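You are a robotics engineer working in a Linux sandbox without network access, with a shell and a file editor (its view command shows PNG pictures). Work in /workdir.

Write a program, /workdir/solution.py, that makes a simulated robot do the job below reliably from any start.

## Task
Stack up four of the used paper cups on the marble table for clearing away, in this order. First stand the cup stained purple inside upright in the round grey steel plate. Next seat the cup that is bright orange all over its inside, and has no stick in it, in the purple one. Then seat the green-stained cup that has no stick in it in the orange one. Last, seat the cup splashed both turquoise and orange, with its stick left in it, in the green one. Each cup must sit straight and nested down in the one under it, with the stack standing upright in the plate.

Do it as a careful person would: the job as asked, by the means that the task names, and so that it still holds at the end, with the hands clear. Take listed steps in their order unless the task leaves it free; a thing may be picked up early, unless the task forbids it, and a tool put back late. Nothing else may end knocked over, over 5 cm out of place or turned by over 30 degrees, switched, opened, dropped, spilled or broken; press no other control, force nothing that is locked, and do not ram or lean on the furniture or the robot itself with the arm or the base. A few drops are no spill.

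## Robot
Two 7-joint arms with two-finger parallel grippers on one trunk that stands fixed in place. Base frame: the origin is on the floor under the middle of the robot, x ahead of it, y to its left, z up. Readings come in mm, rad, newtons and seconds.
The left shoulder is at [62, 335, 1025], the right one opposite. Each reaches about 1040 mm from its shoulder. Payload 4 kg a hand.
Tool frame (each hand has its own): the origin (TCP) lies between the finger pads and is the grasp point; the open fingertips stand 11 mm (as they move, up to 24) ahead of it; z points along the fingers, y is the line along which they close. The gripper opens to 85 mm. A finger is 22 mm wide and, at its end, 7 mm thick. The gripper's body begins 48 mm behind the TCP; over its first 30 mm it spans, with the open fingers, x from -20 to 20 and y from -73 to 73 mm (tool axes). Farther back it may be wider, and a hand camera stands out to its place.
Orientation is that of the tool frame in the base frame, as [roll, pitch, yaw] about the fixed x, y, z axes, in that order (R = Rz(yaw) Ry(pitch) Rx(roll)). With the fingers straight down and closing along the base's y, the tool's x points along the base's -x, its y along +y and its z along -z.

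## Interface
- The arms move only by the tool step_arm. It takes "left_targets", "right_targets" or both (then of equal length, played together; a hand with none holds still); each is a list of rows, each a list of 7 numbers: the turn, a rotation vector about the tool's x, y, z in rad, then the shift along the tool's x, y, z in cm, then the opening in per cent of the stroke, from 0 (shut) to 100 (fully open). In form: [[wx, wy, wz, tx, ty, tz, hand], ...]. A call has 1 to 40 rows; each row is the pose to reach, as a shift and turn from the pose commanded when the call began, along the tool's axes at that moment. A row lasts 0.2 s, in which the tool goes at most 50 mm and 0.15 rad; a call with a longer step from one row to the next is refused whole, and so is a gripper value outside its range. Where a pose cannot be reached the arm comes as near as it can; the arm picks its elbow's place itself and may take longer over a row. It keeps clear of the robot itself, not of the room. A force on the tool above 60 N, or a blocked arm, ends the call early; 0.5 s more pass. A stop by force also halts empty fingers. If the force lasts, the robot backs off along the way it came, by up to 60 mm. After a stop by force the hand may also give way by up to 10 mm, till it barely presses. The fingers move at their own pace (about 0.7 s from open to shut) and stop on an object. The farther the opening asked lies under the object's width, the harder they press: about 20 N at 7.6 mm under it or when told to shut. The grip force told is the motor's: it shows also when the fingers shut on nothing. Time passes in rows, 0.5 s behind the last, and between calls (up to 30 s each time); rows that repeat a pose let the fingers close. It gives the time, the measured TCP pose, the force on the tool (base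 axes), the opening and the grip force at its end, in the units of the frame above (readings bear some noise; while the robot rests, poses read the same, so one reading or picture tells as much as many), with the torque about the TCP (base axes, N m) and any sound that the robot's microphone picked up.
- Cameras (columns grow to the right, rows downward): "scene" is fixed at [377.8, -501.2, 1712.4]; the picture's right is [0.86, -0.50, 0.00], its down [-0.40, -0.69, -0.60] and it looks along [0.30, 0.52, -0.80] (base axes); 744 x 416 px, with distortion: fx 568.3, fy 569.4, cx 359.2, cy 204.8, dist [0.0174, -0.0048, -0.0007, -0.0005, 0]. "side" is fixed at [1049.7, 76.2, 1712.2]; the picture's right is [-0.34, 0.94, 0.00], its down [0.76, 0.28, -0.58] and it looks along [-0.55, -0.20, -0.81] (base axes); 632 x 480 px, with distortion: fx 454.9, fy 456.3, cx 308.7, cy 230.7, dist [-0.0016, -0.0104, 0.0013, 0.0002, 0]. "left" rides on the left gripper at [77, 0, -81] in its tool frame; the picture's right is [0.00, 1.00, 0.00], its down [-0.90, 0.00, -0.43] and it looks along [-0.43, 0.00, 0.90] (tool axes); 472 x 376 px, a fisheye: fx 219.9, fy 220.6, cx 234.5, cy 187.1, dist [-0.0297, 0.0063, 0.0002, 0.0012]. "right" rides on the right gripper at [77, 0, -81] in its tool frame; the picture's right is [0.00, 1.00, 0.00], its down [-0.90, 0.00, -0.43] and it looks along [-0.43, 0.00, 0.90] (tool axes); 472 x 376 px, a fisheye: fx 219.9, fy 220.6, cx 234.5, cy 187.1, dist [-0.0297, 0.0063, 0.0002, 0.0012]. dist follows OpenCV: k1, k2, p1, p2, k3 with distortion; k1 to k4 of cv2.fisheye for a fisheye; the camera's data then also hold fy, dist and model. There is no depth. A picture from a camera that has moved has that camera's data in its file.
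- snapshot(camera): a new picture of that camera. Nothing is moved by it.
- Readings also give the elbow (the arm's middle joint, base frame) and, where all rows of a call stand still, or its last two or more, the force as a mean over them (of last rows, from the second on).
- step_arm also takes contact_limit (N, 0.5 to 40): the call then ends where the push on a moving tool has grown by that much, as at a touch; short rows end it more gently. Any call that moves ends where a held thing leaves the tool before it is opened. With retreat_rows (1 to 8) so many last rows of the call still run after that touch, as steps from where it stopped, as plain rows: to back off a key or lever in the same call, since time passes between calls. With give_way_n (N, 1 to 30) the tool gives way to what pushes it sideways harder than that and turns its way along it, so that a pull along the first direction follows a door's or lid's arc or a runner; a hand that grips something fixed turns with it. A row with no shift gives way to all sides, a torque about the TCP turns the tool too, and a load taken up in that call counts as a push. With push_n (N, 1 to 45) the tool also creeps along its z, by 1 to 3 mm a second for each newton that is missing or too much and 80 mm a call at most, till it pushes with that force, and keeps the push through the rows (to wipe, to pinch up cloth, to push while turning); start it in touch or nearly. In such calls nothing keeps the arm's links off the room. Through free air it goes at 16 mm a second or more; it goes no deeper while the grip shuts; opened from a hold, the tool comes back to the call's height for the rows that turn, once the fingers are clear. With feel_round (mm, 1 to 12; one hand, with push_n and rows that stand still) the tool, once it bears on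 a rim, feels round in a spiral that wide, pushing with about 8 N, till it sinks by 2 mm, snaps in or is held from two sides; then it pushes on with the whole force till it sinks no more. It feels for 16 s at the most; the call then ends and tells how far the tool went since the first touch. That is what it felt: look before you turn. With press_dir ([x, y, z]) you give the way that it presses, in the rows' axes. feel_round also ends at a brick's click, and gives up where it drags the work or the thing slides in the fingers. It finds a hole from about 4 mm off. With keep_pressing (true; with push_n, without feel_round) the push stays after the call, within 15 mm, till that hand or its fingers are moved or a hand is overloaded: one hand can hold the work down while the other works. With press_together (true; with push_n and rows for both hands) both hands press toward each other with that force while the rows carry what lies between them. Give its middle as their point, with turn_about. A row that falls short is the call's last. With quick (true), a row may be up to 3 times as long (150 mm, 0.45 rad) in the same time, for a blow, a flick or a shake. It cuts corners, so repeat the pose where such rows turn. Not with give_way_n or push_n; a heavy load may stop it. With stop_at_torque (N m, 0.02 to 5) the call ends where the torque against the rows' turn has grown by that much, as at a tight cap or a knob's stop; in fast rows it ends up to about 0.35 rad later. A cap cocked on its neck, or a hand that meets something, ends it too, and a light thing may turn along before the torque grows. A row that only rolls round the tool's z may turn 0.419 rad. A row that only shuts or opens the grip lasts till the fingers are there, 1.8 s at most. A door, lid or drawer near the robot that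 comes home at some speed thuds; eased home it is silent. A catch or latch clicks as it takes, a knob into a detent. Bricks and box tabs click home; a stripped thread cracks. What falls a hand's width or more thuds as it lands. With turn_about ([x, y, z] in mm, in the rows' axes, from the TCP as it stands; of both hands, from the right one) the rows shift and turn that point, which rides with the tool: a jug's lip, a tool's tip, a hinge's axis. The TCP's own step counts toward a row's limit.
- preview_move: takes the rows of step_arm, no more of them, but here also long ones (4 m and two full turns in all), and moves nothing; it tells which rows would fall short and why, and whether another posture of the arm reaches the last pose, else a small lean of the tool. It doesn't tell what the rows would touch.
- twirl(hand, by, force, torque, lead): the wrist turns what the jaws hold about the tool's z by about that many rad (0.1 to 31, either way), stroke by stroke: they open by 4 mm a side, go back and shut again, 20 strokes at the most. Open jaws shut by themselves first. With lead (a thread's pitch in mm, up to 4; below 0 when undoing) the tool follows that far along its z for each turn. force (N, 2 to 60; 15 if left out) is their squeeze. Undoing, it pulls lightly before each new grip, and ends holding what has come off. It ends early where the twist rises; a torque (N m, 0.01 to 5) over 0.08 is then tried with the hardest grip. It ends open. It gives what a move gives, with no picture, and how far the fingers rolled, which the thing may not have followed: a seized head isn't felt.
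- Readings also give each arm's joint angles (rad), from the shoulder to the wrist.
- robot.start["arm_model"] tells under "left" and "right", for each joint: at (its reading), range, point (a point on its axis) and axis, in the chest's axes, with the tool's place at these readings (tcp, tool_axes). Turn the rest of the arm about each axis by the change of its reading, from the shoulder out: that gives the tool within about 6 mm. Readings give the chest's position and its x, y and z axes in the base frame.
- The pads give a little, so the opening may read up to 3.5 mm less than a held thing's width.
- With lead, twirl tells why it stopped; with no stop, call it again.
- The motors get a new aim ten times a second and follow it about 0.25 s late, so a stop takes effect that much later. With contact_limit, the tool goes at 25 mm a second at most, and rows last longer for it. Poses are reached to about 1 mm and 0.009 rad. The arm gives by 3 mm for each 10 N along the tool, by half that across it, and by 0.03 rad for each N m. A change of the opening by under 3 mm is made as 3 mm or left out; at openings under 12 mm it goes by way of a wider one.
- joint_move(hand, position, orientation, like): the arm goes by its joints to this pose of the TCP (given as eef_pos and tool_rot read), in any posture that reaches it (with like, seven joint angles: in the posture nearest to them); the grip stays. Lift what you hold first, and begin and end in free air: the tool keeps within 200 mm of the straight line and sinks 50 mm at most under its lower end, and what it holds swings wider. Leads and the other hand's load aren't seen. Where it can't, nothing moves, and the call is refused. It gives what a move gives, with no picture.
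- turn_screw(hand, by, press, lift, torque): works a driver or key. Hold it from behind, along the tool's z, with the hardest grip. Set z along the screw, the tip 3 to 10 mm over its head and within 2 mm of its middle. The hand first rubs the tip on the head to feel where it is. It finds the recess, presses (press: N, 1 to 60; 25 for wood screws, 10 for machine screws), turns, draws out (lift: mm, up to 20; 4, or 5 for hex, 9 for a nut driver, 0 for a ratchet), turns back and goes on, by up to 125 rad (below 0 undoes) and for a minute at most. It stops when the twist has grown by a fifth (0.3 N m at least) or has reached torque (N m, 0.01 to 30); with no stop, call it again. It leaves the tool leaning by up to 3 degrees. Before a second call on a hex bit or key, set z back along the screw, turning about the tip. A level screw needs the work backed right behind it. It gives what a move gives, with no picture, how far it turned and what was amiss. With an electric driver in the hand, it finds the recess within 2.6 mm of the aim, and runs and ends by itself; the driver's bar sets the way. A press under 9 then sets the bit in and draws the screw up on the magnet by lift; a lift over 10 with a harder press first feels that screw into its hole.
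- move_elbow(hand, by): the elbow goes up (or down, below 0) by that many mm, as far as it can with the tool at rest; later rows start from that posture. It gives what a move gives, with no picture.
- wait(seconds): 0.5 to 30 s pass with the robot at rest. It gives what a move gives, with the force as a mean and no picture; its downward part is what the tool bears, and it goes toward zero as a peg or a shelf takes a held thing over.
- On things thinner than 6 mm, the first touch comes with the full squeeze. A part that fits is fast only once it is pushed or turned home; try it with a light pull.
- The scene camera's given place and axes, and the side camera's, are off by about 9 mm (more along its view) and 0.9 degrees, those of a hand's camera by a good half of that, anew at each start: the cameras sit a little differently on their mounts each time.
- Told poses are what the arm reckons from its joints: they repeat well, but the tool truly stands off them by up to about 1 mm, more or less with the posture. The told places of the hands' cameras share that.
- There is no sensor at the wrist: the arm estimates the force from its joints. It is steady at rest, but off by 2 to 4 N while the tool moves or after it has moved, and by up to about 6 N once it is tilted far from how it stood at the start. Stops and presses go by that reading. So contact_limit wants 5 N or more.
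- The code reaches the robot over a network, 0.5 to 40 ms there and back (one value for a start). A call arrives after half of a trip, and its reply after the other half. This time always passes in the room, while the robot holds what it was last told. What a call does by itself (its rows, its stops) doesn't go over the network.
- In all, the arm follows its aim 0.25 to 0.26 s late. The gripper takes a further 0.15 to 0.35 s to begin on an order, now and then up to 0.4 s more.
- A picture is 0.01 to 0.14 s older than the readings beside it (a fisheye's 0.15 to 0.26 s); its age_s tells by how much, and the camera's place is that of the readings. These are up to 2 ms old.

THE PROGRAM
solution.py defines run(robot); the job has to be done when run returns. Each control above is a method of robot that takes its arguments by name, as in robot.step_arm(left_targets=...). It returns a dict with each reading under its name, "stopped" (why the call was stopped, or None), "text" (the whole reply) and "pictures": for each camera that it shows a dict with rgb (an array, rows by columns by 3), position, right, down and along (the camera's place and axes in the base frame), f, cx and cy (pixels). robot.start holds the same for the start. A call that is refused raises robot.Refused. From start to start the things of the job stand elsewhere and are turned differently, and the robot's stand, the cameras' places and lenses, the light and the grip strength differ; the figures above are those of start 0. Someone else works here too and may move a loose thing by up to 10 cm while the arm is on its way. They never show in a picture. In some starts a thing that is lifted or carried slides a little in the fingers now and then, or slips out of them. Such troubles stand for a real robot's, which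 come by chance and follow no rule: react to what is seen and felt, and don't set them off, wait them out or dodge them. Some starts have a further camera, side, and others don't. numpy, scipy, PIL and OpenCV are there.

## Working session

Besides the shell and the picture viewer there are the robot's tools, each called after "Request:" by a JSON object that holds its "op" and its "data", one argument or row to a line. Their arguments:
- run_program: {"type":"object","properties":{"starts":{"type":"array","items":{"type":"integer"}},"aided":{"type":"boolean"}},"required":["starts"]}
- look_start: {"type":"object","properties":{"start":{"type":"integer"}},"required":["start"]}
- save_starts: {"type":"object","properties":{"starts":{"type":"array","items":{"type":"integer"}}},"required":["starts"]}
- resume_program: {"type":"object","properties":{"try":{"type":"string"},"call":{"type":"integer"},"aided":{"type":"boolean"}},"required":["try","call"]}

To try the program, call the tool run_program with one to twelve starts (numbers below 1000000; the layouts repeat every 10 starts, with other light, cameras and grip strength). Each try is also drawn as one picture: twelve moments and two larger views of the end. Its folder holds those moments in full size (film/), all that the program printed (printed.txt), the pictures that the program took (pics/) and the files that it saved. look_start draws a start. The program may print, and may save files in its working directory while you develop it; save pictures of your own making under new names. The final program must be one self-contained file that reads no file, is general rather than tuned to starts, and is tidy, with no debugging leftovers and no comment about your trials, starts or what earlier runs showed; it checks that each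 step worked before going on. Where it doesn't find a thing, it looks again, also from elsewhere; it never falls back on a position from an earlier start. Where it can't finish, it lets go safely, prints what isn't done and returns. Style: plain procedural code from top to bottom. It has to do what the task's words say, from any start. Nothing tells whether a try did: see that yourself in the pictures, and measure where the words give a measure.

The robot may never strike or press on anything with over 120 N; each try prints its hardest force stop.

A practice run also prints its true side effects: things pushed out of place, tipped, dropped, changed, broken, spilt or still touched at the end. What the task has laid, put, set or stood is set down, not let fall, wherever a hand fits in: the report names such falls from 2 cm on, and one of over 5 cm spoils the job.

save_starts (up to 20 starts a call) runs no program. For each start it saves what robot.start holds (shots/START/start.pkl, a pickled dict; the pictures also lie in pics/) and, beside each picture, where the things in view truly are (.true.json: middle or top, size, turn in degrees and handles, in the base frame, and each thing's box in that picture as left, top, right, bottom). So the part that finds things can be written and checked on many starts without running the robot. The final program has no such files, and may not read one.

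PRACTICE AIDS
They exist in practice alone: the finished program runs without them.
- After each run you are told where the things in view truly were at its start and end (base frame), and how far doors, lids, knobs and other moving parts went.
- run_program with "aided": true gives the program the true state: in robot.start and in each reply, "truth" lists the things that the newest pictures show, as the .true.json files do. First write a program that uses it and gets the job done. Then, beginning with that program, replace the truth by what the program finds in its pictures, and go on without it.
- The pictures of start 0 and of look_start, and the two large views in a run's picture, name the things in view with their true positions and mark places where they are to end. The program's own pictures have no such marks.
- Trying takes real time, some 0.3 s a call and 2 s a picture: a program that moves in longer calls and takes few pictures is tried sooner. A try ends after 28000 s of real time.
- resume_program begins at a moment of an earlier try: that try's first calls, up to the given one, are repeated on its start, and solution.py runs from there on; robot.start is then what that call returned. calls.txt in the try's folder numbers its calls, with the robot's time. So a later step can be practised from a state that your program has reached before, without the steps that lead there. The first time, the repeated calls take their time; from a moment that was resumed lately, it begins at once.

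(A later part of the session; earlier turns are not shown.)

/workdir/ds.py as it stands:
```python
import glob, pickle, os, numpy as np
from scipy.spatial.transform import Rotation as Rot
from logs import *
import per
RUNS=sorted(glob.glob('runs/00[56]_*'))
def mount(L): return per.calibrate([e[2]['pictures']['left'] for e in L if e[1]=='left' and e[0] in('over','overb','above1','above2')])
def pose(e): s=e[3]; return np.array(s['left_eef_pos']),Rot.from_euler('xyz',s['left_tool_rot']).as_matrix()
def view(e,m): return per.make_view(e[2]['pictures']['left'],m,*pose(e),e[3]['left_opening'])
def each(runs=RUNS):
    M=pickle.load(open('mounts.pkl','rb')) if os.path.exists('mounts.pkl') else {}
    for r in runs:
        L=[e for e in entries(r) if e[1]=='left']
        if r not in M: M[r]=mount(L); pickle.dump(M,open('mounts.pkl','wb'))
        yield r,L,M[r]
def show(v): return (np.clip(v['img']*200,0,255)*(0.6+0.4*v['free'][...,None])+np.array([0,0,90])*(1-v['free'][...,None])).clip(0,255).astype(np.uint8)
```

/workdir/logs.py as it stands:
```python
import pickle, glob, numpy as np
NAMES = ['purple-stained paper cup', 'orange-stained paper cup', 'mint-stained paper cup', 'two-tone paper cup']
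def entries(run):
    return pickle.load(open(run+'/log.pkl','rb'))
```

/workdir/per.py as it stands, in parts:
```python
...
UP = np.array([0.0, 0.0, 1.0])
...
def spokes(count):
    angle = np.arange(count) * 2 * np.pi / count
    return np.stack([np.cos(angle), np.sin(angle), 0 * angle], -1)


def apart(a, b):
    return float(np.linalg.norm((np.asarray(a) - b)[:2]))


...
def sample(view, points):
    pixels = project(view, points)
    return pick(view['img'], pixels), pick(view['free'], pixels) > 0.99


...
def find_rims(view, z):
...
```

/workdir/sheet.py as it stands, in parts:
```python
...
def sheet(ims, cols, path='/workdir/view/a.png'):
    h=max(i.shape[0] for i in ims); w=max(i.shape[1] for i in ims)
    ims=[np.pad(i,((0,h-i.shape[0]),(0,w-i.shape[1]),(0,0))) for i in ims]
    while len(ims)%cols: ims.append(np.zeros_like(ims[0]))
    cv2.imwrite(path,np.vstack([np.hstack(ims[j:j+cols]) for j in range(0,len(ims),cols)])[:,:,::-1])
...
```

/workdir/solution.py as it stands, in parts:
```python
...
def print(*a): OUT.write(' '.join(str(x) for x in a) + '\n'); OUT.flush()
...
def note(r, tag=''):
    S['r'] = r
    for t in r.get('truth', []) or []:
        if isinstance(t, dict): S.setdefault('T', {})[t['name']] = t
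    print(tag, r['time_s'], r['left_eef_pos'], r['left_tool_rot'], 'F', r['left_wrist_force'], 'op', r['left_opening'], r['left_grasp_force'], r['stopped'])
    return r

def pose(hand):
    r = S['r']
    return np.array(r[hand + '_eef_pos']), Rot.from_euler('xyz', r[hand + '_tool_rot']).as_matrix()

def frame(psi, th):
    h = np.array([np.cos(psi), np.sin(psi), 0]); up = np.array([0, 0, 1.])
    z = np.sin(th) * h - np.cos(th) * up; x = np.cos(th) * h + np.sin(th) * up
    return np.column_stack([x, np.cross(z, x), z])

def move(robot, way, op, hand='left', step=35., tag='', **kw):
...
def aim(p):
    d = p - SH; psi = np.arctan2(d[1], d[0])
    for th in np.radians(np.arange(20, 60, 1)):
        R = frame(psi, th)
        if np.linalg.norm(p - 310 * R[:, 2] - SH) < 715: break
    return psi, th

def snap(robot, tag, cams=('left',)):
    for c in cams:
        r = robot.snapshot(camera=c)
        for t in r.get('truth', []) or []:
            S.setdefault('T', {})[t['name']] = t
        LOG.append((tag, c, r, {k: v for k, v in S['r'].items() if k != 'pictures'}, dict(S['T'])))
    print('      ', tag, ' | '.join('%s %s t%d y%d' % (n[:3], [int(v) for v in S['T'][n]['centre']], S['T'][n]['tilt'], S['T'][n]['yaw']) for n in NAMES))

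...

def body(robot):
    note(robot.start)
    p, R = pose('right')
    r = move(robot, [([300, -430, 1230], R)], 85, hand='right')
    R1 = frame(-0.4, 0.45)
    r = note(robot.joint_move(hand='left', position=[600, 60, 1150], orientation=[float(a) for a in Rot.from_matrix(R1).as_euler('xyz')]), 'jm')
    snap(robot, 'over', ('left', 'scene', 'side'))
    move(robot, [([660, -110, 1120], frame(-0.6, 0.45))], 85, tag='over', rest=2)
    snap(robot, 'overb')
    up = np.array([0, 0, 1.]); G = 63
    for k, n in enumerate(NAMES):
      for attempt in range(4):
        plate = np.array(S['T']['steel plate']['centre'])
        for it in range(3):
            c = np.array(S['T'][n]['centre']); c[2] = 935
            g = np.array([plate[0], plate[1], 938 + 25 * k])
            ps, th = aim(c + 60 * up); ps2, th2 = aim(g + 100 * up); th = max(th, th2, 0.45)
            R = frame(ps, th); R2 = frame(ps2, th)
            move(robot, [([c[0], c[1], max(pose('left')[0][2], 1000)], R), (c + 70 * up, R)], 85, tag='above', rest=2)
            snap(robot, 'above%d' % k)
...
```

View /workdir/view/a.png

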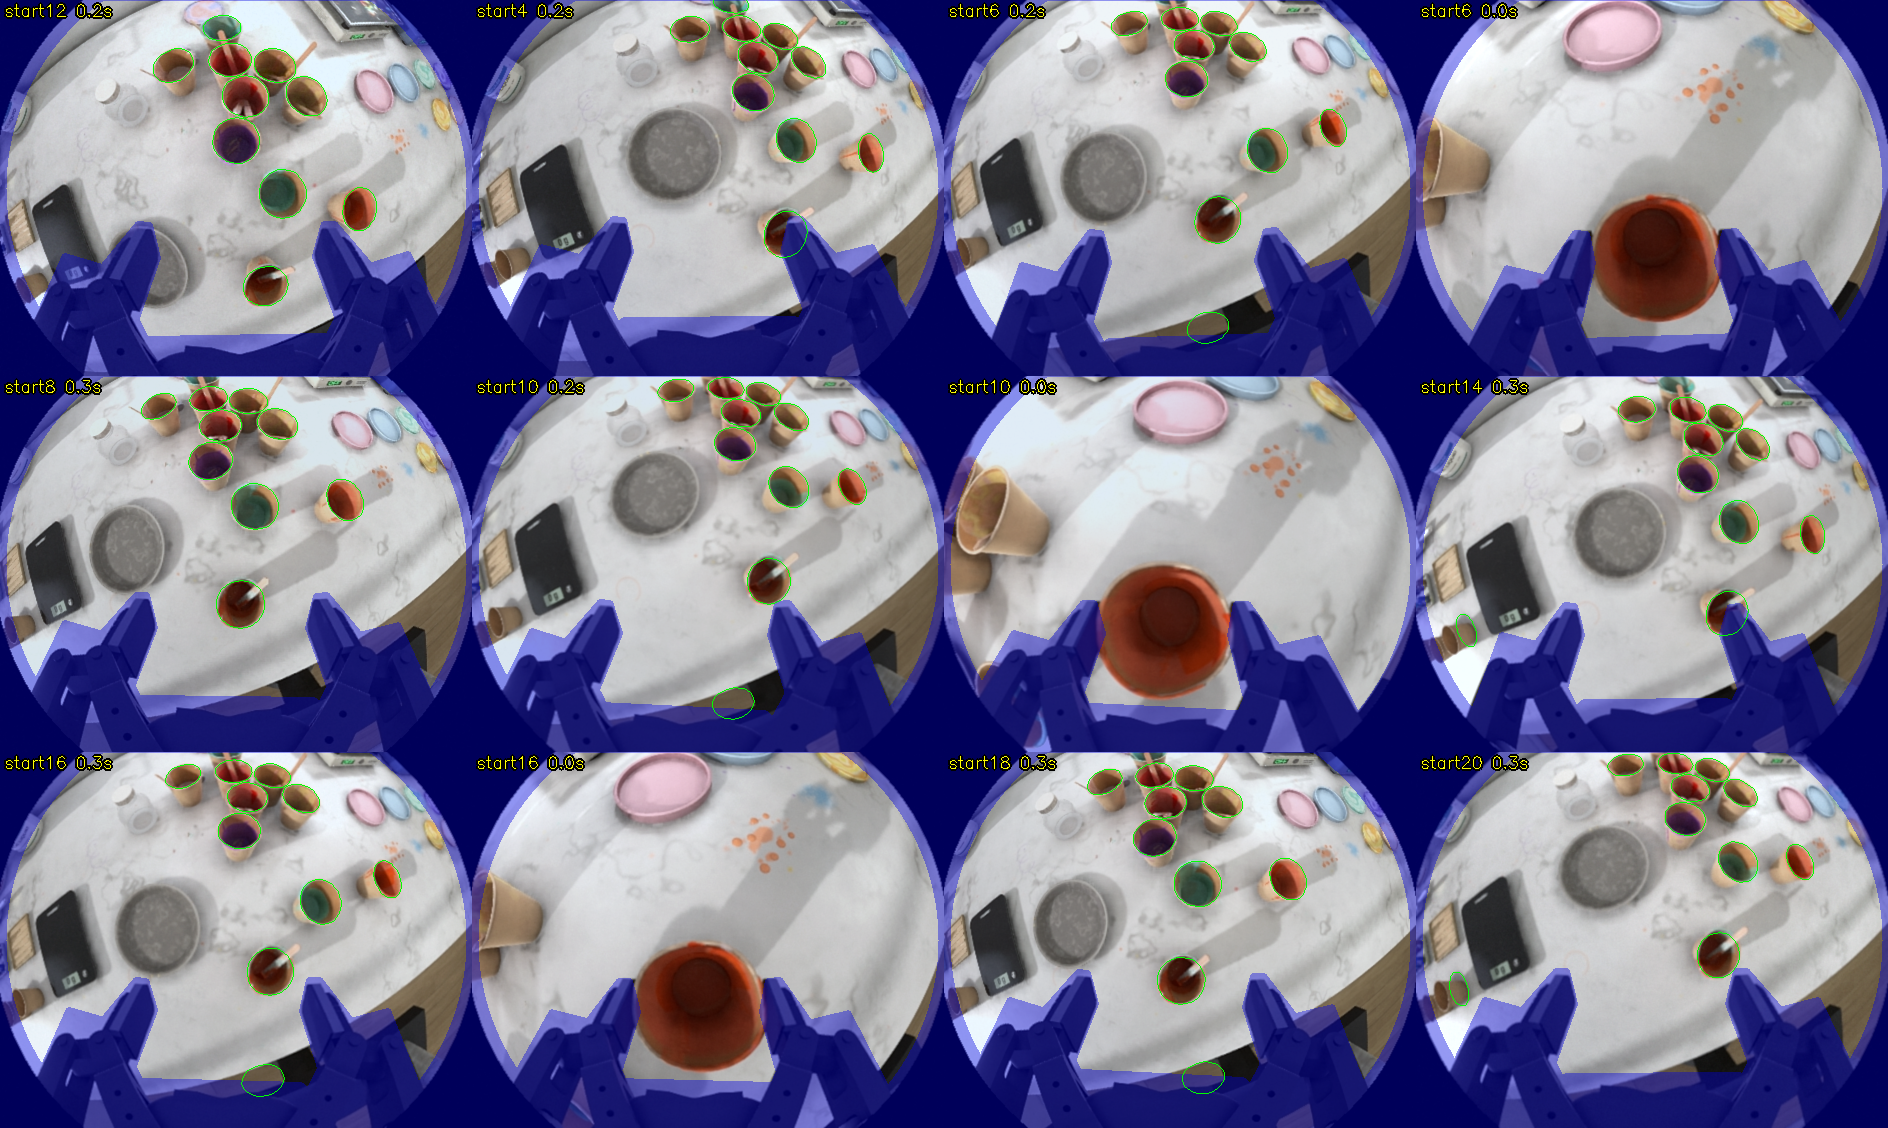

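```bash
cd /workdir && cp solution.py collect1.py && python - <<'E'
s=open('collect1.py').read()
head=s[:s.index('def body(robot):')]
body='''def body(robot):
    note(robot.start)
    p, R = pose('right')
    r = move(robot, [([300, -430, 1230], R)], 85, hand='right')
    R1 = frame(-0.4, 0.45)
    r = note(robot.joint_move(hand='left', position=[520, 130, 1150], orientation=[float(a) for a in Rot.from_matrix(R1).as_euler('xyz')]), 'jm')
    snap(robot, 'over')
    for tag, p in (('overb', [520, -130, 1150]), ('overc', [720, -130, 1130]), ('overd', [720, 130, 1130])):
        ps, th = aim(np.array(p))
        move(robot, [(p, frame(ps, max(th, 0.45)))], 85, tag='over', rest=2)
        snap(robot, tag)
'''
open('solution.py','w').write((head+body).replace("""    print('      ', tag, ' | '""","""    if 0: print('      ', tag, ' | '"""))
E
```

```text
(no output)
```

Request:
{"op": "run_program", "data": {
  "starts": [24,25,26,27,28,29,30,31,32,33],
  "aided": true
}}

```text
start 24: the program ran to its end; ended at 17 s after 9 calls; force stops 0; side effects: none; picture: runs/007_start24/film.png
truly, at the start (base frame, mm): purple-stained paper cup middle [743.0, -83.0, 892.0], turned -90.0 degrees; steel plate middle [712.0, 78.0, 860.0], turned -92.0 degrees; orange-stained paper cup middle [568.0, -264.0, 892.0], turned 13.0 degrees; cup purple top [743.0, -84.0, 856.0], turned -90.0 degrees; mint-stained paper cup middle [644.0, -116.0, 892.0], turned -90.0 degrees; cup orange top [568.0, -264.0, 856.0], turned 13.0 degrees; two-tone paper cup middle [520.0, -40.0, 892.0], turned -90.0 degrees; cup front top [644.0, -116.0, 857.0], turned -90.0 degrees; mint-stained stirring stick middle [522.0, -55.0, 910.0], turned -60.0 degrees; scale tare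 button middle [644.0, 315.0, 869.0], slid to -0.0 (shut 0.0, open 2.0)
truly, at the end (base frame, mm): purple-stained paper cup middle [743.0, -83.0, 892.0], turned -90.0 degrees; steel plate middle [712.0, 78.0, 860.0], turned -92.0 degrees; orange-stained paper cup middle [568.0, -264.0, 892.0], turned 13.0 degrees; cup purple top [743.0, -84.0, 856.0], turned -90.0 degrees; mint-stained paper cup middle [644.0, -116.0, 892.0], turned -90.0 degrees; cup orange top [568.0, -264.0, 856.0], turned 13.0 degrees; two-tone paper cup middle [520.0, -40.0, 892.0], turned -90.0 degrees; cup front top [644.0, -116.0, 857.0], turned -90.0 degrees; clear bottle cap middle [910.0, 78.0, 957.0], turned -90.0 degrees; peach-stained stirring stick middle [892.0, -13.0, 930.0], turned 78.0 degrees; clear bottle middle [910.0, 78.0, 906.0], turned -90.0 degrees; scale tare button middle [644.0, 315.0, 869.0], slid to -0.0 (shut 0.0, open 2.0); marbled stirring stick middle [791.0, -124.0, 906.0], turned 157.0 degrees; mint-stained stirring stick middle [522.0, -55.0, 910.0], turned -60.0 degrees; white-tipped stirring stick middle [804.0, -116.0, 896.0], turned 142.0 degrees; peach-stained paper cup middle [912.0, -40.0, 892.0], turned -90.0 degrees
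truly, parts that move: scale tare button slides from 0 (shut) to 2 (open) mm: -0 at the start, -0 to -0 on the way, -0 at the end

start 25: the program ran to its end; ended at 18 s after 9 calls; force stops 0; side effects: none; picture: runs/007_start25/film.png
truly, at the start (base frame, mm): purple-stained paper cup middle [743.0, -33.0, 892.0], turned -90.0 degrees; steel plate middle [687.0, 136.0, 860.0], turned -86.0 degrees; orange-stained paper cup middle [592.0, -229.0, 892.0], turned -87.0 degrees; mint-stained paper cup middle [634.0, -87.0, 892.0], turned -124.0 degrees; cup orange top [592.0, -228.0, 856.0], turned -87.0 degrees; two-tone paper cup middle [520.0, 10.0, 892.0], turned -90.0 degrees; cup front top [634.0, -87.0, 857.0], turned -124.0 degrees; mint-stained stirring stick middle [522.0, -5.0, 910.0], turned -60.0 degrees; scale tare button middle [644.0, 365.0, 869.0], slid to -0.0 (shut 0.0, open 2.0)
truly, at the end (base frame, mm): purple-stained paper cup middle [743.0, -33.0, 892.0], turned -90.0 degrees; steel plate middle [687.0, 136.0, 860.0], turned -86.0 degrees; orange-stained paper cup middle [592.0, -229.0, 892.0], turned -87.0 degrees; cup purple top [743.0, -34.0, 856.0], turned -90.0 degrees; mint-stained paper cup middle [634.0, -87.0, 892.0], turned -124.0 degrees; cup orange top [592.0, -228.0, 856.0], turned -87.0 degrees; two-tone paper cup middle [520.0, 10.0, 892.0], turned -90.0 degrees; cup front top [634.0, -87.0, 857.0], turned -124.0 degrees; clear bottle cap middle [910.0, 128.0, 957.0], turned -90.0 degrees; peach-stained stirring stick middle [892.0, 37.0, 930.0], turned 78.0 degrees; clear bottle middle [910.0, 128.0, 906.0], turned -90.0 degrees; marbled stirring stick middle [791.0, -74.0, 906.0],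 turned 157.0 degrees; white-tipped stirring stick middle [804.0, -66.0, 896.0], turned 142.0 degrees; mint-stained stirring stick middle [522.0, -5.0, 910.0], turned -60.0 degrees; pink-stained paper cup middle [803.0, -74.0, 892.0], turned -90.0 degrees; peach-stained paper cup middle [912.0, 10.0, 892.0], turned -90.0 degrees
truly, parts that move: scale tare button slides from 0 (shut) to 2 (open) mm: -0 at the start, -0 to -0 on the way, -0 at the end

start 26: the program ran to its end; ended at 17 s after 9 calls; force stops 0; side effects: none; picture: runs/007_start26/film.png
truly, at the start (base frame, mm): purple-stained paper cup middle [793.0, -33.0, 892.0], turned -90.0 degrees; steel plate middle [710.0, 173.0, 860.0], turned 163.0 degrees; orange-stained paper cup middle [627.0, -263.0, 892.0], turned -146.0 degrees; cup purple top [793.0, -34.0, 856.0], turned -90.0 degrees; mint-stained paper cup middle [635.0, -106.0, 892.0], turned -54.0 degrees; cup orange top [627.0, -263.0, 856.0], turned -146.0 degrees; two-tone paper cup middle [570.0, 10.0, 892.0], turned -90.0 degrees; cup front top [635.0, -106.0, 857.0], turned -54.0 degrees; mint-stained stirring stick middle [572.0, -5.0, 910.0], turned -60.0 degrees
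truly, at the end (base frame, mm): purple-stained paper cup middle [793.0, -33.0, 892.0], turned -90.0 degrees; steel plate middle [710.0, 173.0, 860.0], turned 163.0 degrees; orange-stained paper cup middle [627.0, -263.0, 892.0], turned -146.0 degrees; cup purple top [793.0, -34.0, 856.0], turned -90.0 degrees; mint-stained paper cup middle [635.0, -106.0, 892.0], turned -54.0 degrees; cup orange top [627.0, -263.0, 856.0], turned -146.0 degrees; two-tone paper cup middle [570.0, 10.0, 892.0], turned -90.0 degrees; cup front top [635.0, -106.0, 857.0], turned -54.0 degrees; clear bottle cap middle [960.0, 128.0, 957.0], turned -90.0 degrees; mint-stained stirring stick middle [572.0, -5.0, 910.0], turned -60.0 degrees; peach-stained stirring stick middle [942.0, 37.0, 930.0], turned 78.0 degrees; marbled stirring stick middle [841.0, -74.0, 906.0], turned 157.0 degrees; white-tipped stirring stick middle [854.0, -66.0, 896.0], turned 142.0 degrees; clear bottle middle [960.0, 128.0, 906.0], turned -90.0 degrees; pink-stained paper cup middle [853.0, -74.0, 892.0], turned -90.0 degrees; scale tare button middle [694.0, 365.0, 869.0], slid to -0.0 (shut 0.0, open 2.0)
truly, parts that move: scale tare button slides from 0 (shut) to 2 (open) mm: -0 at the start, -0 to -0 on the way, -0 at the end

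start 27: the program ran to its end; ended at 18 s after 9 calls; force stops 0; side effects: none; picture: runs/007_start27/film.png
truly, at the start (base frame, mm): purple-stained paper cup middle [743.0, -33.0, 892.0], turned -90.0 degrees; steel plate middle [726.0, 197.0, 860.0], turned -124.0 degrees; orange-stained paper cup middle [668.0, -191.0, 892.0], turned 103.0 degrees; cup purple top [743.0, -34.0, 856.0], turned -90.0 degrees; mint-stained paper cup middle [625.0, -44.0, 892.0], turned -61.0 degrees; cup orange top [668.0, -191.0, 856.0], turned 103.0 degrees; two-tone paper cup middle [520.0, 10.0, 892.0], turned -90.0 degrees; cup front top [625.0, -44.0, 857.0], turned -61.0 degrees; mint-stained stirring stick middle [522.0, -5.0, 910.0], turned -60.0 degrees; scale tare button middle [644.0, 365.0, 869.0], slid to -0.0 (shut 0.0, open 2.0)
truly, at the end (base frame, mm): purple-stained paper cup middle [743.0, -33.0, 892.0], turned -90.0 degrees; steel plate middle [726.0, 197.0, 860.0], turned -124.0 degrees; orange-stained paper cup middle [668.0, -191.0, 892.0], turned 103.0 degrees; cup purple top [743.0, -34.0, 856.0], turned -90.0 degrees; mint-stained paper cup middle [625.0, -44.0, 892.0], turned -61.0 degrees; cup orange top [668.0, -191.0, 856.0], turned 103.0 degrees; two-tone paper cup middle [520.0, 10.0, 892.0], turned -90.0 degrees; cup front top [625.0, -44.0, 857.0], turned -61.0 degrees; clear bottle cap middle [910.0, 128.0, 957.0], turned -90.0 degrees; peach-stained stirring stick middle [892.0, 37.0, 930.0], turned 78.0 degrees; clear bottle middle [910.0, 128.0, 906.0], turned -90.0 degrees; marbled stirring stick middle [791.0, -74.0, 906.0], turned 157.0 degrees; white-tipped stirring stick middle [804.0, -66.0, 896.0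], turned 142.0 degrees; mint-stained stirring stick middle [522.0, -5.0, 910.0], turned -60.0 degrees; pink-stained paper cup middle [803.0, -74.0, 892.0], turned -90.0 degrees; peach-stained paper cup middle [912.0, 10.0, 892.0], turned -90.0 degrees
truly, parts that move: scale tare button slides from 0 (shut) to 2 (open) mm: -0 at the start, -0 to -0 on the way, -0 at the end

start 28: the program ran to its end; ended at 18 s after 9 calls; force stops 0; side effects: none; picture: runs/007_start28/film.png
truly, at the start (base frame, mm): purple-stained paper cup middle [793.0, 17.0, 892.0], turned -90.0 degrees; steel plate middle [738.0, 233.0, 860.0], turned 69.0 degrees; orange-stained paper cup middle [652.0, -163.0, 892.0], turned -50.0 degrees; cup purple top [793.0, 16.0, 856.0], turned -90.0 degrees; mint-stained paper cup middle [695.0, -16.0, 892.0], turned -90.0 degrees; cup orange top [652.0, -163.0, 856.0], turned -50.0 degrees; two-tone paper cup middle [570.0, 60.0, 892.0], turned -90.0 degrees; cup front top [694.0, -16.0, 857.0], turned -90.0 degrees; mint-stained stirring stick middle [572.0, 45.0, 910.0], turned -60.0 degrees
truly, at the end (base frame, mm): purple-stained paper cup middle [793.0, 17.0, 892.0], turned -90.0 degrees; steel plate middle [738.0, 233.0, 860.0], turned 69.0 degrees; orange-stained paper cup middle [652.0, -163.0, 892.0], turned -50.0 degrees; cup purple top [793.0, 16.0, 856.0], turned -90.0 degrees; mint-stained paper cup middle [695.0, -16.0, 892.0], turned -90.0 degrees; cup orange top [652.0, -163.0, 856.0], turned -50.0 degrees; two-tone paper cup middle [570.0, 60.0, 892.0], turned -90.0 degrees; cup front top [694.0, -16.0, 857.0], turned -90.0 degrees; mint-stained stirring stick middle [572.0, 45.0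, 910.0], turned -60.0 degrees; marbled stirring stick middle [841.0, -24.0, 906.0], turned 157.0 degrees; clear bottle cap middle [960.0, 178.0, 957.0], turned -90.0 degrees; peach-stained stirring stick middle [942.0, 87.0, 930.0], turned 78.0 degrees; white-tipped stirring stick middle [854.0, -16.0, 896.0], turned 142.0 degrees; pink-stained paper cup middle [853.0, -24.0, 892.0], turned -90.0 degrees; clear bottle middle [960.0, 178.0, 906.0], turned -90.0 degrees; cream-stained stirring stick middle [809.0, -115.0, 903.0], turned 179.0 degrees
truly, parts that move: scale tare button slides from 0 (shut) to 2 (open) mm: -0 at the start, -0 to -0 on the way, -0 at the end

start 29: the program ran to its end; ended at 19 s after 9 calls; force stops 0; side effects: none; picture: runs/007_start29/film.png
truly, at the start (base frame, mm): purple-stained paper cup middle [793.0, 17.0, 892.0], turned -90.0 degrees; steel plate middle [778.0, 236.0, 860.0], turned -151.0 degrees; orange-stained paper cup middle [595.0, -217.0, 892.0], turned -123.0 degrees; cup purple top [793.0, 16.0, 856.0], turned -90.0 degrees; mint-stained paper cup middle [675.0, 7.0, 892.0], turned -154.0 degrees; cup orange top [595.0, -216.0, 856.0], turned -123.0 degrees; two-tone paper cup middle [570.0, 60.0, 892.0], turned -90.0 degrees; cup front top [675.0, 7.0, 857.0], turned -154.0 degrees; mint-stained stirring stick middle [572.0, 45.0, 910.0], turned -60.0 degrees; scale tare button middle [694.0, 415.0, 869.0], slid to -0.0 (shut 0.0, open 2.0)
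truly, at the end (base frame, mm): purple-stained paper cup middle [793.0, 17.0, 892.0], turned -90.0 degrees; steel plate middle [778.0, 236.0, 860.0], turned -151.0 degrees; orange-stained paper cup middle [595.0, -217.0, 892.0], turned -123.0 degrees; cup purple top [793.0, 16.0, 856.0], turned -90.0 degrees; mint-stained paper cup middle [675.0, 7.0, 892.0], turned -154.0 degrees; cup orange top [595.0, -216.0, 856.0], turned -123.0 degrees; two-tone paper cup middle [570.0, 60.0, 892.0], turned -90.0 degrees; cup front top [675.0, 7.0, 857.0], turned -154.0 degrees; mint-stained stirring stick middle [572.0, 45.0, 910.0], turned -60.0 degrees; marbled stirring stick middle [841.0, -24.0, 906.0], turned 157.0 degrees; clear bottle cap middle [960.0, 178.0, 957.0], turned -90.0 degrees; peach-stained stirring stick middle [942.0, 87.0, 930.0], turned 78.0 degrees; white-tipped stirring stick middle [854.0, -16.0, 896.0], turned 142.0 degrees; pink-stained paper cup middle [853.0, -24.0, 892.0], turned -90.0 degrees; clear bottle middle [960.0, 178.0, 906.0], turned -90.0 degrees; cream-stained stirring stick middle [809.0, -115.0, 903.0], turned 179.0 degrees
truly, parts that move: scale tare button slides from 0 (shut) to 2 (open) mm: -0 at the start, -0 to -0 on the way, -0 at the end

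start 30: the program ran to its end; ended at 17 s after 9 calls; force stops 0; side effects: none; picture: runs/007_start30/film.png
truly, at the start (base frame, mm): purple-stained paper cup middle [793.0, -83.0, 892.0], turned -90.0 degrees; steel plate middle [793.0, 78.0, 861.0], turned -4.0 degrees; orange-stained paper cup middle [655.0, -268.0, 892.0], turned 133.0 degrees; cup purple top [793.0, -84.0, 856.0], turned -90.0 degrees; mint-stained paper cup middle [691.0, -134.0, 892.0], turned 114.0 degrees; cup orange top [655.0, -268.0, 856.0], turned 133.0 degrees; two-tone paper cup middle [570.0, -40.0, 892.0], turned -90.0 degrees; cup front top [691.0, -134.0, 857.0], turned 114.0 degrees; mint-stained stirring stick middle [572.0, -55.0, 910.0], turned -60.0 degrees; scale tare button middle [694.0, 315.0, 869.0], slid to -0.0 (shut 0.0, open 2.0)
truly, at the end (base frame, mm): purple-stained paper cup middle [793.0, -83.0, 892.0], turned -90.0 degrees; steel plate middle [793.0, 78.0, 861.0], turned -4.0 degrees; orange-stained paper cup middle [655.0, -268.0, 892.0], turned 133.0 degrees; mint-stained paper cup middle [691.0, -134.0, 892.0], turned 114.0 degrees; cup orange top [655.0, -268.0, 856.0], turned 133.0 degrees; two-tone paper cup middle [570.0, -40.0, 892.0], turned -90.0 degrees; cup front top [691.0, -134.0, 857.0], turned 114.0 degrees; clear bottle cap middle [960.0, 78.0, 957.0], turned -90.0 degrees; scale tare button middle [694.0, 315.0, 869.0], slid to -0.0 (shut 0.0, open 2.0); mint-stained stirring stick middle [572.0, -55.0, 910.0], turned -60.0 degrees; peach-stained stirring stick middle [942.0, -13.0, 930.0], turned 78.0 degrees; clear bottle middle [960.0, 78.0, 906.0], turned -90.0 degrees; marbled stirring stick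 middle [841.0, -124.0, 906.0], turned 157.0 degrees; scale middle [780.0, 370.0, 859.0], turned -90.0 degrees; white-tipped stirring stick middle [854.0, -116.0, 896.0], turned 142.0 degrees; pink-stained paper cup middle [853.0, -124.0, 892.0], turned -90.0 degrees
truly, parts that move: scale tare button slides from 0 (shut) to 2 (open) mm: -0 at the start, -0 to -0 on the way, -0 at the end

start 31: the program ran to its end; ended at 19 s after 9 calls; force stops 0; side effects: none; picture: runs/007_start31/film.png
truly, at the start (base frame, mm): purple-stained paper cup middle [743.0, 17.0, 892.0], turned -90.0 degrees; steel plate middle [698.0, 211.0, 860.0], turned -24.0 degrees; orange-stained paper cup middle [543.0, -146.0, 892.0], turned 88.0 degrees; cup purple top [743.0, 16.0, 856.0], turned -90.0 degrees; mint-stained paper cup middle [625.0, -35.0, 892.0], turned -160.0 degrees; cup orange top [543.0, -146.0, 856.0], turned 88.0 degrees; two-tone paper cup middle [520.0, 60.0, 892.0], turned -90.0 degrees; cup front top [625.0, -35.0, 857.0], turned -160.0 degrees; mint-stained stirring stick middle [522.0, 45.0, 910.0], turned -60.0 degrees; cream-stained stirring stick middle [759.0, -115.0, 903.0], turned 179.0 degrees; cream-stained paper cup middle [771.0, -120.0, 892.0], turned -90.0 degrees; marbled stirring stick middle [791.0, -24.0, 906.0], turned 157.0 degrees; yellow-stained stirring stick middle [825.0, -121.0, 929.0], turned -83.0 degrees
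truly, at the end (base frame, mm): purple-stained paper cup middle [743.0, 17.0, 892.0], turned -90.0 degrees; steel plate middle [698.0, 211.0, 860.0], turned -24.0 degrees; orange-stained paper cup middle [543.0, -146.0, 892.0], turned 88.0 degrees; cup purple top [743.0, 16.0, 856.0], turned -90.0 degrees; mint-stained paper cup middle [625.0, -35.0, 892.0], turned -160.0 degrees; cup orange top [543.0, -146.0, 856.0], turned 88.0 degrees; two-tone paper cup middle [520.0, 60.0, 892.0], turned -90.0 degrees; cup front top [625.0, -35.0, 857.0], turned -160.0 degrees; clear bottle cap middle [910.0, 178.0, 957.0], turned -90.0 degrees; peach-stained stirring stick middle [892.0, 87.0, 930.0], turned 78.0 degrees; marbled stirring stick middle [791.0, -24.0, 906.0], turned 157.0 degrees; white-tipped stirring stick middle [804.0, -16.0, 896.0], turned 142.0 degrees; pink-stained paper cup middle [803.0, -24.0, 892.0], turned -90.0 degrees; mint-stained stirring stick middle [522.0, 45.0, 910.0], turned -60.0 degrees; clear bottle middle [910.0, 178.0, 906.0], turned -90.0 degrees; red-stained stirring stick middle [891.0, -35.0, 911.0], turned 4.0 degrees
truly, parts that move: scale tare button slides from 0 (shut) to 2 (open) mm: -0 at the start, -0 to -0 on the way, -0 at the end

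start 32: the program ran to its end; ended at 18 s after 9 calls; force stops 0; side effects: none; picture: runs/007_start32/film.png
truly, at the start (base frame, mm): purple-stained paper cup middle [693.0, 17.0, 892.0], turned -90.0 degrees; steel plate middle [552.0, 270.0, 860.0], turned -9.0 degrees; orange-stained paper cup middle [516.0, -130.0, 892.0], turned 51.0 degrees; cup purple top [693.0, 16.0, 856.0], turned -90.0 degrees; mint-stained paper cup middle [595.0, -16.0, 892.0], turned -90.0 degrees; cup orange top [516.0, -130.0, 856.0], turned 51.0 degrees; two-tone paper cup middle [470.0, 60.0, 892.0], turned -90.0 degrees; cup front top [594.0, -16.0, 857.0], turned -90.0 degrees; mint-stained stirring stick middle [472.0, 45.0, 910.0], turned -60.0 degrees; scale tare button middle [594.0, 415.0, 869.0], slid to -0.0 (shut 0.0, open 2.0); marbled stirring stick middle [741.0, -24.0, 906.0], turned 157.0 degrees; white-tipped stirring stick middle [754.0, -16.0, 896.0], turned 142.0 degrees; pink-stained paper cup middle [753.0, -24.0, 892.0], turned -90.0 degrees
truly, at the end (base frame, mm): purple-stained paper cup middle [693.0, 17.0, 892.0], turned -90.0 degrees; steel plate middle [552.0, 270.0, 860.0], turned -9.0 degrees; orange-stained paper cup middle [516.0, -130.0, 892.0], turned 51.0 degrees; cup purple top [693.0, 16.0, 856.0], turned -90.0 degrees; mint-stained paper cup middle [595.0, -16.0, 892.0], turned -90.0 degrees; cup orange top [516.0, -130.0, 856.0], turned 51.0 degrees; two-tone paper cup middle [470.0, 60.0, 892.0], turned -90.0 degrees; cup front top [594.0, -16.0, 857.0], turned -90.0 degrees; clear bottle cap middle [860.0, 178.0, 957.0], turned -90.0 degrees; peach-stained stirring stick middle [842.0, 87.0, 930.0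], turned 78.0 degrees; marbled stirring stick middle [741.0, -24.0, 906.0], turned 157.0 degrees; white-tipped stirring stick middle [754.0, -16.0, 896.0], turned 142.0 degrees; clear bottle middle [860.0, 178.0, 906.0], turned -90.0 degrees; pink-stained paper cup middle [753.0, -24.0, 892.0], turned -90.0 degrees; peach-stained paper cup middle [862.0, 60.0, 892.0], turned -90.0 degrees; red-stained stirring stick middle [841.0, -35.0, 911.0], turned 4.0 degrees
truly, parts that move: scale tare button slides from 0 (shut) to 2 (open) mm: -0 at the start, -0 to -0 on the way, -0 at the end

start 33: the program ran to its end; ended at 17 s after 9 calls; force stops 0; side effects: none; picture: runs/007_start33/film.png
truly, at the start (base frame, mm): purple-stained paper cup middle [743.0, 17.0, 892.0], turned -90.0 degrees; steel plate middle [528.0, 226.0, 860.0], turned 157.0 degrees; orange-stained paper cup middle [587.0, -245.0, 892.0], turned 164.0 degrees; cup purple top [743.0, 16.0, 856.0], turned -90.0 degrees; mint-stained paper cup middle [623.0, -47.0, 892.0], turned -1.0 degrees; cup orange top [587.0, -245.0, 856.0], turned 164.0 degrees; two-tone paper cup middle [520.0, 60.0, 892.0], turned -90.0 degrees; cup front top [623.0, -47.0, 857.0], turned -1.0 degrees; mint-stained stirring stick middle [522.0, 45.0, 910.0], turned -60.0 degrees
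truly, at the end (base frame, mm): purple-stained paper cup middle [743.0, 17.0, 892.0], turned -90.0 degrees; steel plate middle [528.0, 226.0, 860.0], turned 157.0 degrees; orange-stained paper cup middle [587.0, -245.0, 892.0], turned 164.0 degrees; cup purple top [743.0, 16.0, 856.0], turned -90.0 degrees; mint-stained paper cup middle [623.0, -47.0, 892.0], turned -1.0 degrees; cup orange top [587.0, -245.0, 856.0], turned 164.0 degrees; two-tone paper cup middle [520.0, 60.0, 892.0], turned -90.0 degrees; cup front top [623.0, -47.0, 857.0], turned -1.0 degrees; clear bottle cap middle [910.0, 178.0, 957.0], turned -90.0 degrees; peach-stained stirring stick middle [892.0, 87.0, 930.0], turned 78.0 degrees; marbled stirring stick middle [791.0, -24.0, 906.0], turned 157.0 degrees; white-tipped stirring stick middle [804.0, -16.0, 896.0], turned 142.0 degrees; pink-stained paper cup middle [803.0, -24.0, 892.0], turned -90.0 degrees; mint-stained stirring stick middle [522.0, 45.0, 910.0], turned -60.0 degrees; clear bottle middle [910.0, 178.0, 906.0], turned -90.0 degrees; red-stained stirring stick middle [891.0, -35.0, 911.0], turned 4.0 degrees
truly, parts that move: scale tare button slides from 0 (shut) to 2 (open) mm: -0 at the start, -0 to -0 on the way, -0 at the end
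```

```bash
cd /workdir && sed -i "s#^RUNS=.*#RUNS=sorted(glob.glob('runs/00[56]_*')); SURV=sorted(glob.glob('runs/007_*'))#; s#('over','overb','above1','above2')#('over','overb','overc','overd','above1','above2')#" ds.py && cat >> ds.py <<'E'
def crop(v,c,half=75,res=0.9):
    s=np.arange(half,-half,-res); X,Y=np.meshgrid(c[0]+s,c[1]+s,indexing='ij')
    col,fr=per.sample(v,np.stack([X,Y,np.full_like(X,c[2])],-1)); return (np.clip(col*200,0,255)*(0.5+0.5*fr[...,None])).astype(np.uint8)
def known(e):
    T=e[4]; K={n:np.array(T[n+' paper cup']['centre']) for n in ('purple-stained','orange-stained','mint-stained','two-tone')}
    p=K['purple-stained']; K={k.split('-')[0]:v for k,v in K.items()}
    for n,d in dict(pink=(60,-41),peach=(169,43),cream=(28,-137),yellow=(101,-107),red=(138,-48),teal=(208,-76)).items(): K[n]=p+[*d,0]
    return {k:np.array([v[0],v[1],932.]) for k,v in K.items()}
E
python - <<'E'
from ds import *; from sheet import *; import time, cv2
ims=[]
for r,L,m in each(SURV[:7]):
    vs=[view(e,m) for e in L]
    if not ims: print([np.round(f['centre']-known(L[0])['purple']) for f in per.find_rims(vs[2],932)])
    for k,c in known(L[0]).items():
        v=max(vs,key=lambda v:per.sample(v,c+per.spokes(20)*50)[1].mean()*300-per.apart(v['pos'],c))
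        ims.append(crop(v,c))
sheet(ims,10)
E
```

```text
[array([  99., -113.,    0.]), array([136., -47.,   0.]), array([  29., -137.,    0.]), array([0., 1., 0.]), array([170.,  44.,   0.]), array([ 62., -43.,   0.]), array([-98., -33.,   0.]), array([214., -62.,   0.]), array([-171., -187.,    0.])]
```

View /workdir/view/a.png

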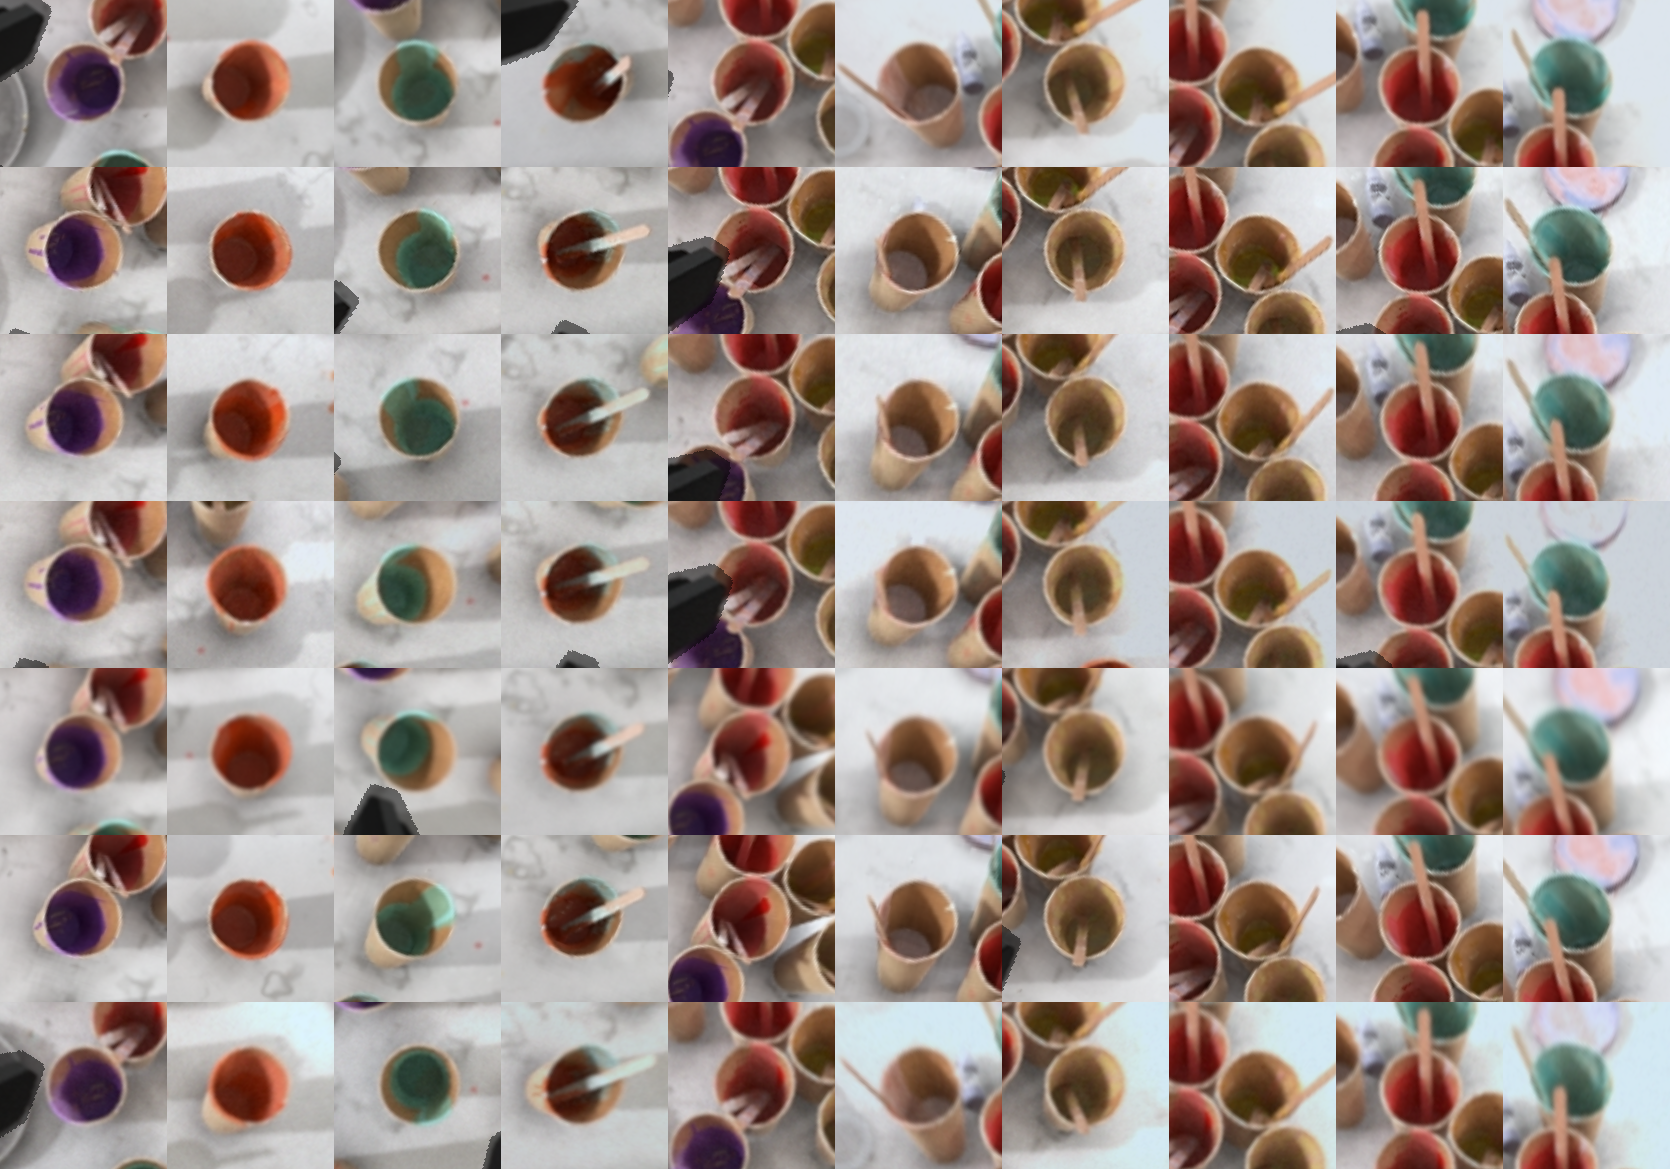

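```bash
cd /workdir && cat >> per.py <<'E'


def inside(view, centre):
    colour, free = sample(view, centre + spokes(48)[:, None] * (31 * np.sqrt(np.linspace(0.03, 1, 16)))[:, None])
    return cv2.cvtColor(np.maximum(colour, 0), cv2.COLOR_RGB2HSV)[free]


def stick_scores(view, centre):
    out = spokes(48)
    lean = np.radians(np.arange(-60, 61, 12))[:, None]
    along = out[:, None] * np.cos(lean) + np.cross(UP, out)[:, None] * np.sin(lean)
    across = np.cross(UP, along)
    line = (centre + 34 * out)[:, None, None] + along[:, :, None] * np.arange(-20, 21, 4.0)[:, None]
    colour, free = sample(view, line[..., None, :] + across[:, :, None, None] * np.array([-8.0, 0, 8.0])[:, None])
    left, right = colour[..., 1, :] - colour[..., 0, :], colour[..., 1, :] - colour[..., 2, :]
    ridge = np.sqrt(np.maximum(np.sum(left * right, -1), 0)) * free.all(-1)
    return np.tanh(ridge / 0.2).mean(-1).max(-1)
E
python - <<'E'
from ds import *; import collections
np.set_printoptions(linewidth=200,precision=2,suppress=True)
H=collections.defaultdict(list); ST=collections.defaultdict(list)
edges=[-120,-60,-20,-5,0,3,6,9,12,15,18,22,26,32,45,70,110,140,160,180,200,240]
for r,L,m in each(SURV):
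    vs=[view(e,m) for e in L]; RR=[per.find_rims(v,932) for v in vs]
    for k,c in known(L[0]).items():
        hs=[];st=[]
        for v,R in zip(vs,RR):
            f=[f for f in R if per.apart(f['centre'],c)<20 and f['visible']>.7]
            if not f: continue
            h=per.inside(v,f[0]['centre']); hs.append(h); st.append(per.stick_scores(v,f[0]['centre']))
        if not hs: print('miss',r,k); continue
        h=np.vstack(hs); hue=(h[:,0]+120)%360-120
        H[k].append(np.r_[np.histogram(hue[h[:,1]>.15],edges)[0]/len(h)*100,np.median(h[:,1])*100,np.median(h[:,2])*100])
        s=np.mean(st,0); ST[k].append('%.2f@%d/%d'%(s.max(),s.argmax()*7.5,len(st)))
print(edges)
for k in H: print(k.ljust(7),np.mean(H[k],0).round().astype(int),'\n   sd  ',np.std(H[k],0).round().astype(int))
for k in H: print(k.ljust(7),*ST[k])
E
```

```text
[-120, -60, -20, -5, 0, 3, 6, 9, 12, 15, 18, 22, 26, 32, 45, 70, 110, 140, 160, 180, 200, 240]
purple  [36 27  4  2  1  1  2  2  4  7  7  5  1  0  0  0  0  0  0  0  0 49 38] 
   sd   [7 4 0 0 0 0 0 0 1 1 1 1 1 0 0 0 0 0 0 0 0 2 3]
orange  [ 0  0  0  0  0  0  1 16 59 15  7  2  0  0  0  0  0  0  0  0  0 75 66] 
   sd   [0 0 0 0 0 0 2 6 8 6 5 1 0 0 0 0 0 0 0 0 0 4 7]
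mint    [ 0  0  0  0  0  0  0  0  0  0  0  0 28  7  4 10 29 21  0  0  0 34 43] 
   sd   [0 0 0 0 0 0 0 0 0 0 0 1 5 1 1 4 4 3 0 0 0 1 2]
two     [ 0  0  0  0  0  0  1 15 23 15 12 13  8  3  0  0  0  0  0  0  0 66 39] 
   sd   [0 0 0 0 0 0 1 5 3 4 2 3 3 1 0 0 0 0 0 0 0 4 2]
pink    [ 0  0  0  1  9 35 19  7  4  5  9  8  2  0  0  0  0  0  0  0  0 62 60] 
   sd   [0 0 0 0 2 4 3 1 1 0 2 2 1 0 0 0 0 0 0 0 0 2 2]
peach   [ 0  0  0  0  0  0  0  3 14 13  8 53  8  0  0  0  0  0  0  0  0 51 59] 
   sd   [0 0 0 0 0 0 0 3 4 5 1 4 3 0 0 0 0 0 0 0 0 2 2]
cream   [ 0  0  0  0  0  0  0  0  0  0  0 12 60 27  1  0  0  0  0  0  0 52 61] 
   sd   [0 0 0 0 0 0 0 0 0 0 0 2 3 2 2 0 0 0 0 0 0 1 3]
yellow  [ 0  0  0  0  0  0  0  0  0  0  6 37 44 13  1  0  0  0  0  0  0 61 58] 
   sd   [0 0 0 0 0 0 0 0 0 0 1 4 3 2 1 0 0 0 0 0 0 1 2]
red     [ 0  0  0  1 27 24 11  9 10 10  7  1  0  0  0  0  0  0  0  0  0 69 64] 
   sd   [0 0 0 1 5 3 2 1 1 1 1 0 0 0 0 0 0 0 0 0 0 3 2]
teal    [ 0  0  0  0  0  0  0  0  0  0  3  2  2  1  1  1  7 49 30  0  0 26 58] 
   sd   [0 0 0 0 0 0 0 0 0 0 1 1 0 0 0 1 3 3 5 0 0 2 2]
purple  0.69@322/4 0.71@322/3 0.72@322/3 0.65@322/3 0.64@322/3 0.74@330/3 0.70@330/4 0.62@330/3 0.62@330/4 0.70@330/3
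orange  0.41@120/3 0.52@67/3 0.39@90/3 0.30@135/4 0.28@15/4 0.42@82/3 0.32@187/3 0.40@135/3 0.37@120/2 0.35@270/3
mint    0.41@7/4 0.44@307/4 0.37@75/4 0.30@67/2 0.31@322/4 0.46@277/3 0.33@187/4 0.43@277/2 0.43@142/1 0.27@67/3
two     0.88@285/2 0.97@292/1 0.94@292/1 0.94@292/1 0.92@292/1 0.72@292/2 0.87@292/2 0.95@292/1 0.72@292/2 0.97@292/1
pink    0.66@307/4 0.71@285/4 0.66@135/4 0.63@165/4 0.66@135/4 0.71@135/4 0.76@240/3 0.78@135/3 0.77@135/3 0.70@307/3
peach   0.54@120/3 0.47@232/4 0.42@112/3 0.49@120/3 0.42@120/3 0.49@120/3 0.44@225/3 0.53@187/4 0.53@127/4 0.47@202/4
cream   0.55@30/4 0.64@60/4 0.59@127/4 0.56@45/4 0.49@52/4 0.61@45/4 0.49@120/4 0.63@37/4 0.64@172/4 0.60@30/4
yellow  0.66@180/3 0.66@202/4 0.69@180/3 0.71@180/3 0.60@187/3 0.68@127/3 0.65@180/3 0.77@127/4 0.68@120/4 0.68@180/4
red     0.82@352/3 0.68@352/4 0.87@352/3 0.88@352/3 0.78@352/3 0.82@0/3 0.89@352/3 0.70@352/4 0.77@352/4 0.81@352/3
teal    0.71@165/2 0.77@157/2 0.76@165/2 0.71@187/2 0.77@157/2 0.77@165/2 0.91@165/1 0.86@157/2 0.72@157/3 0.84@157/2
```

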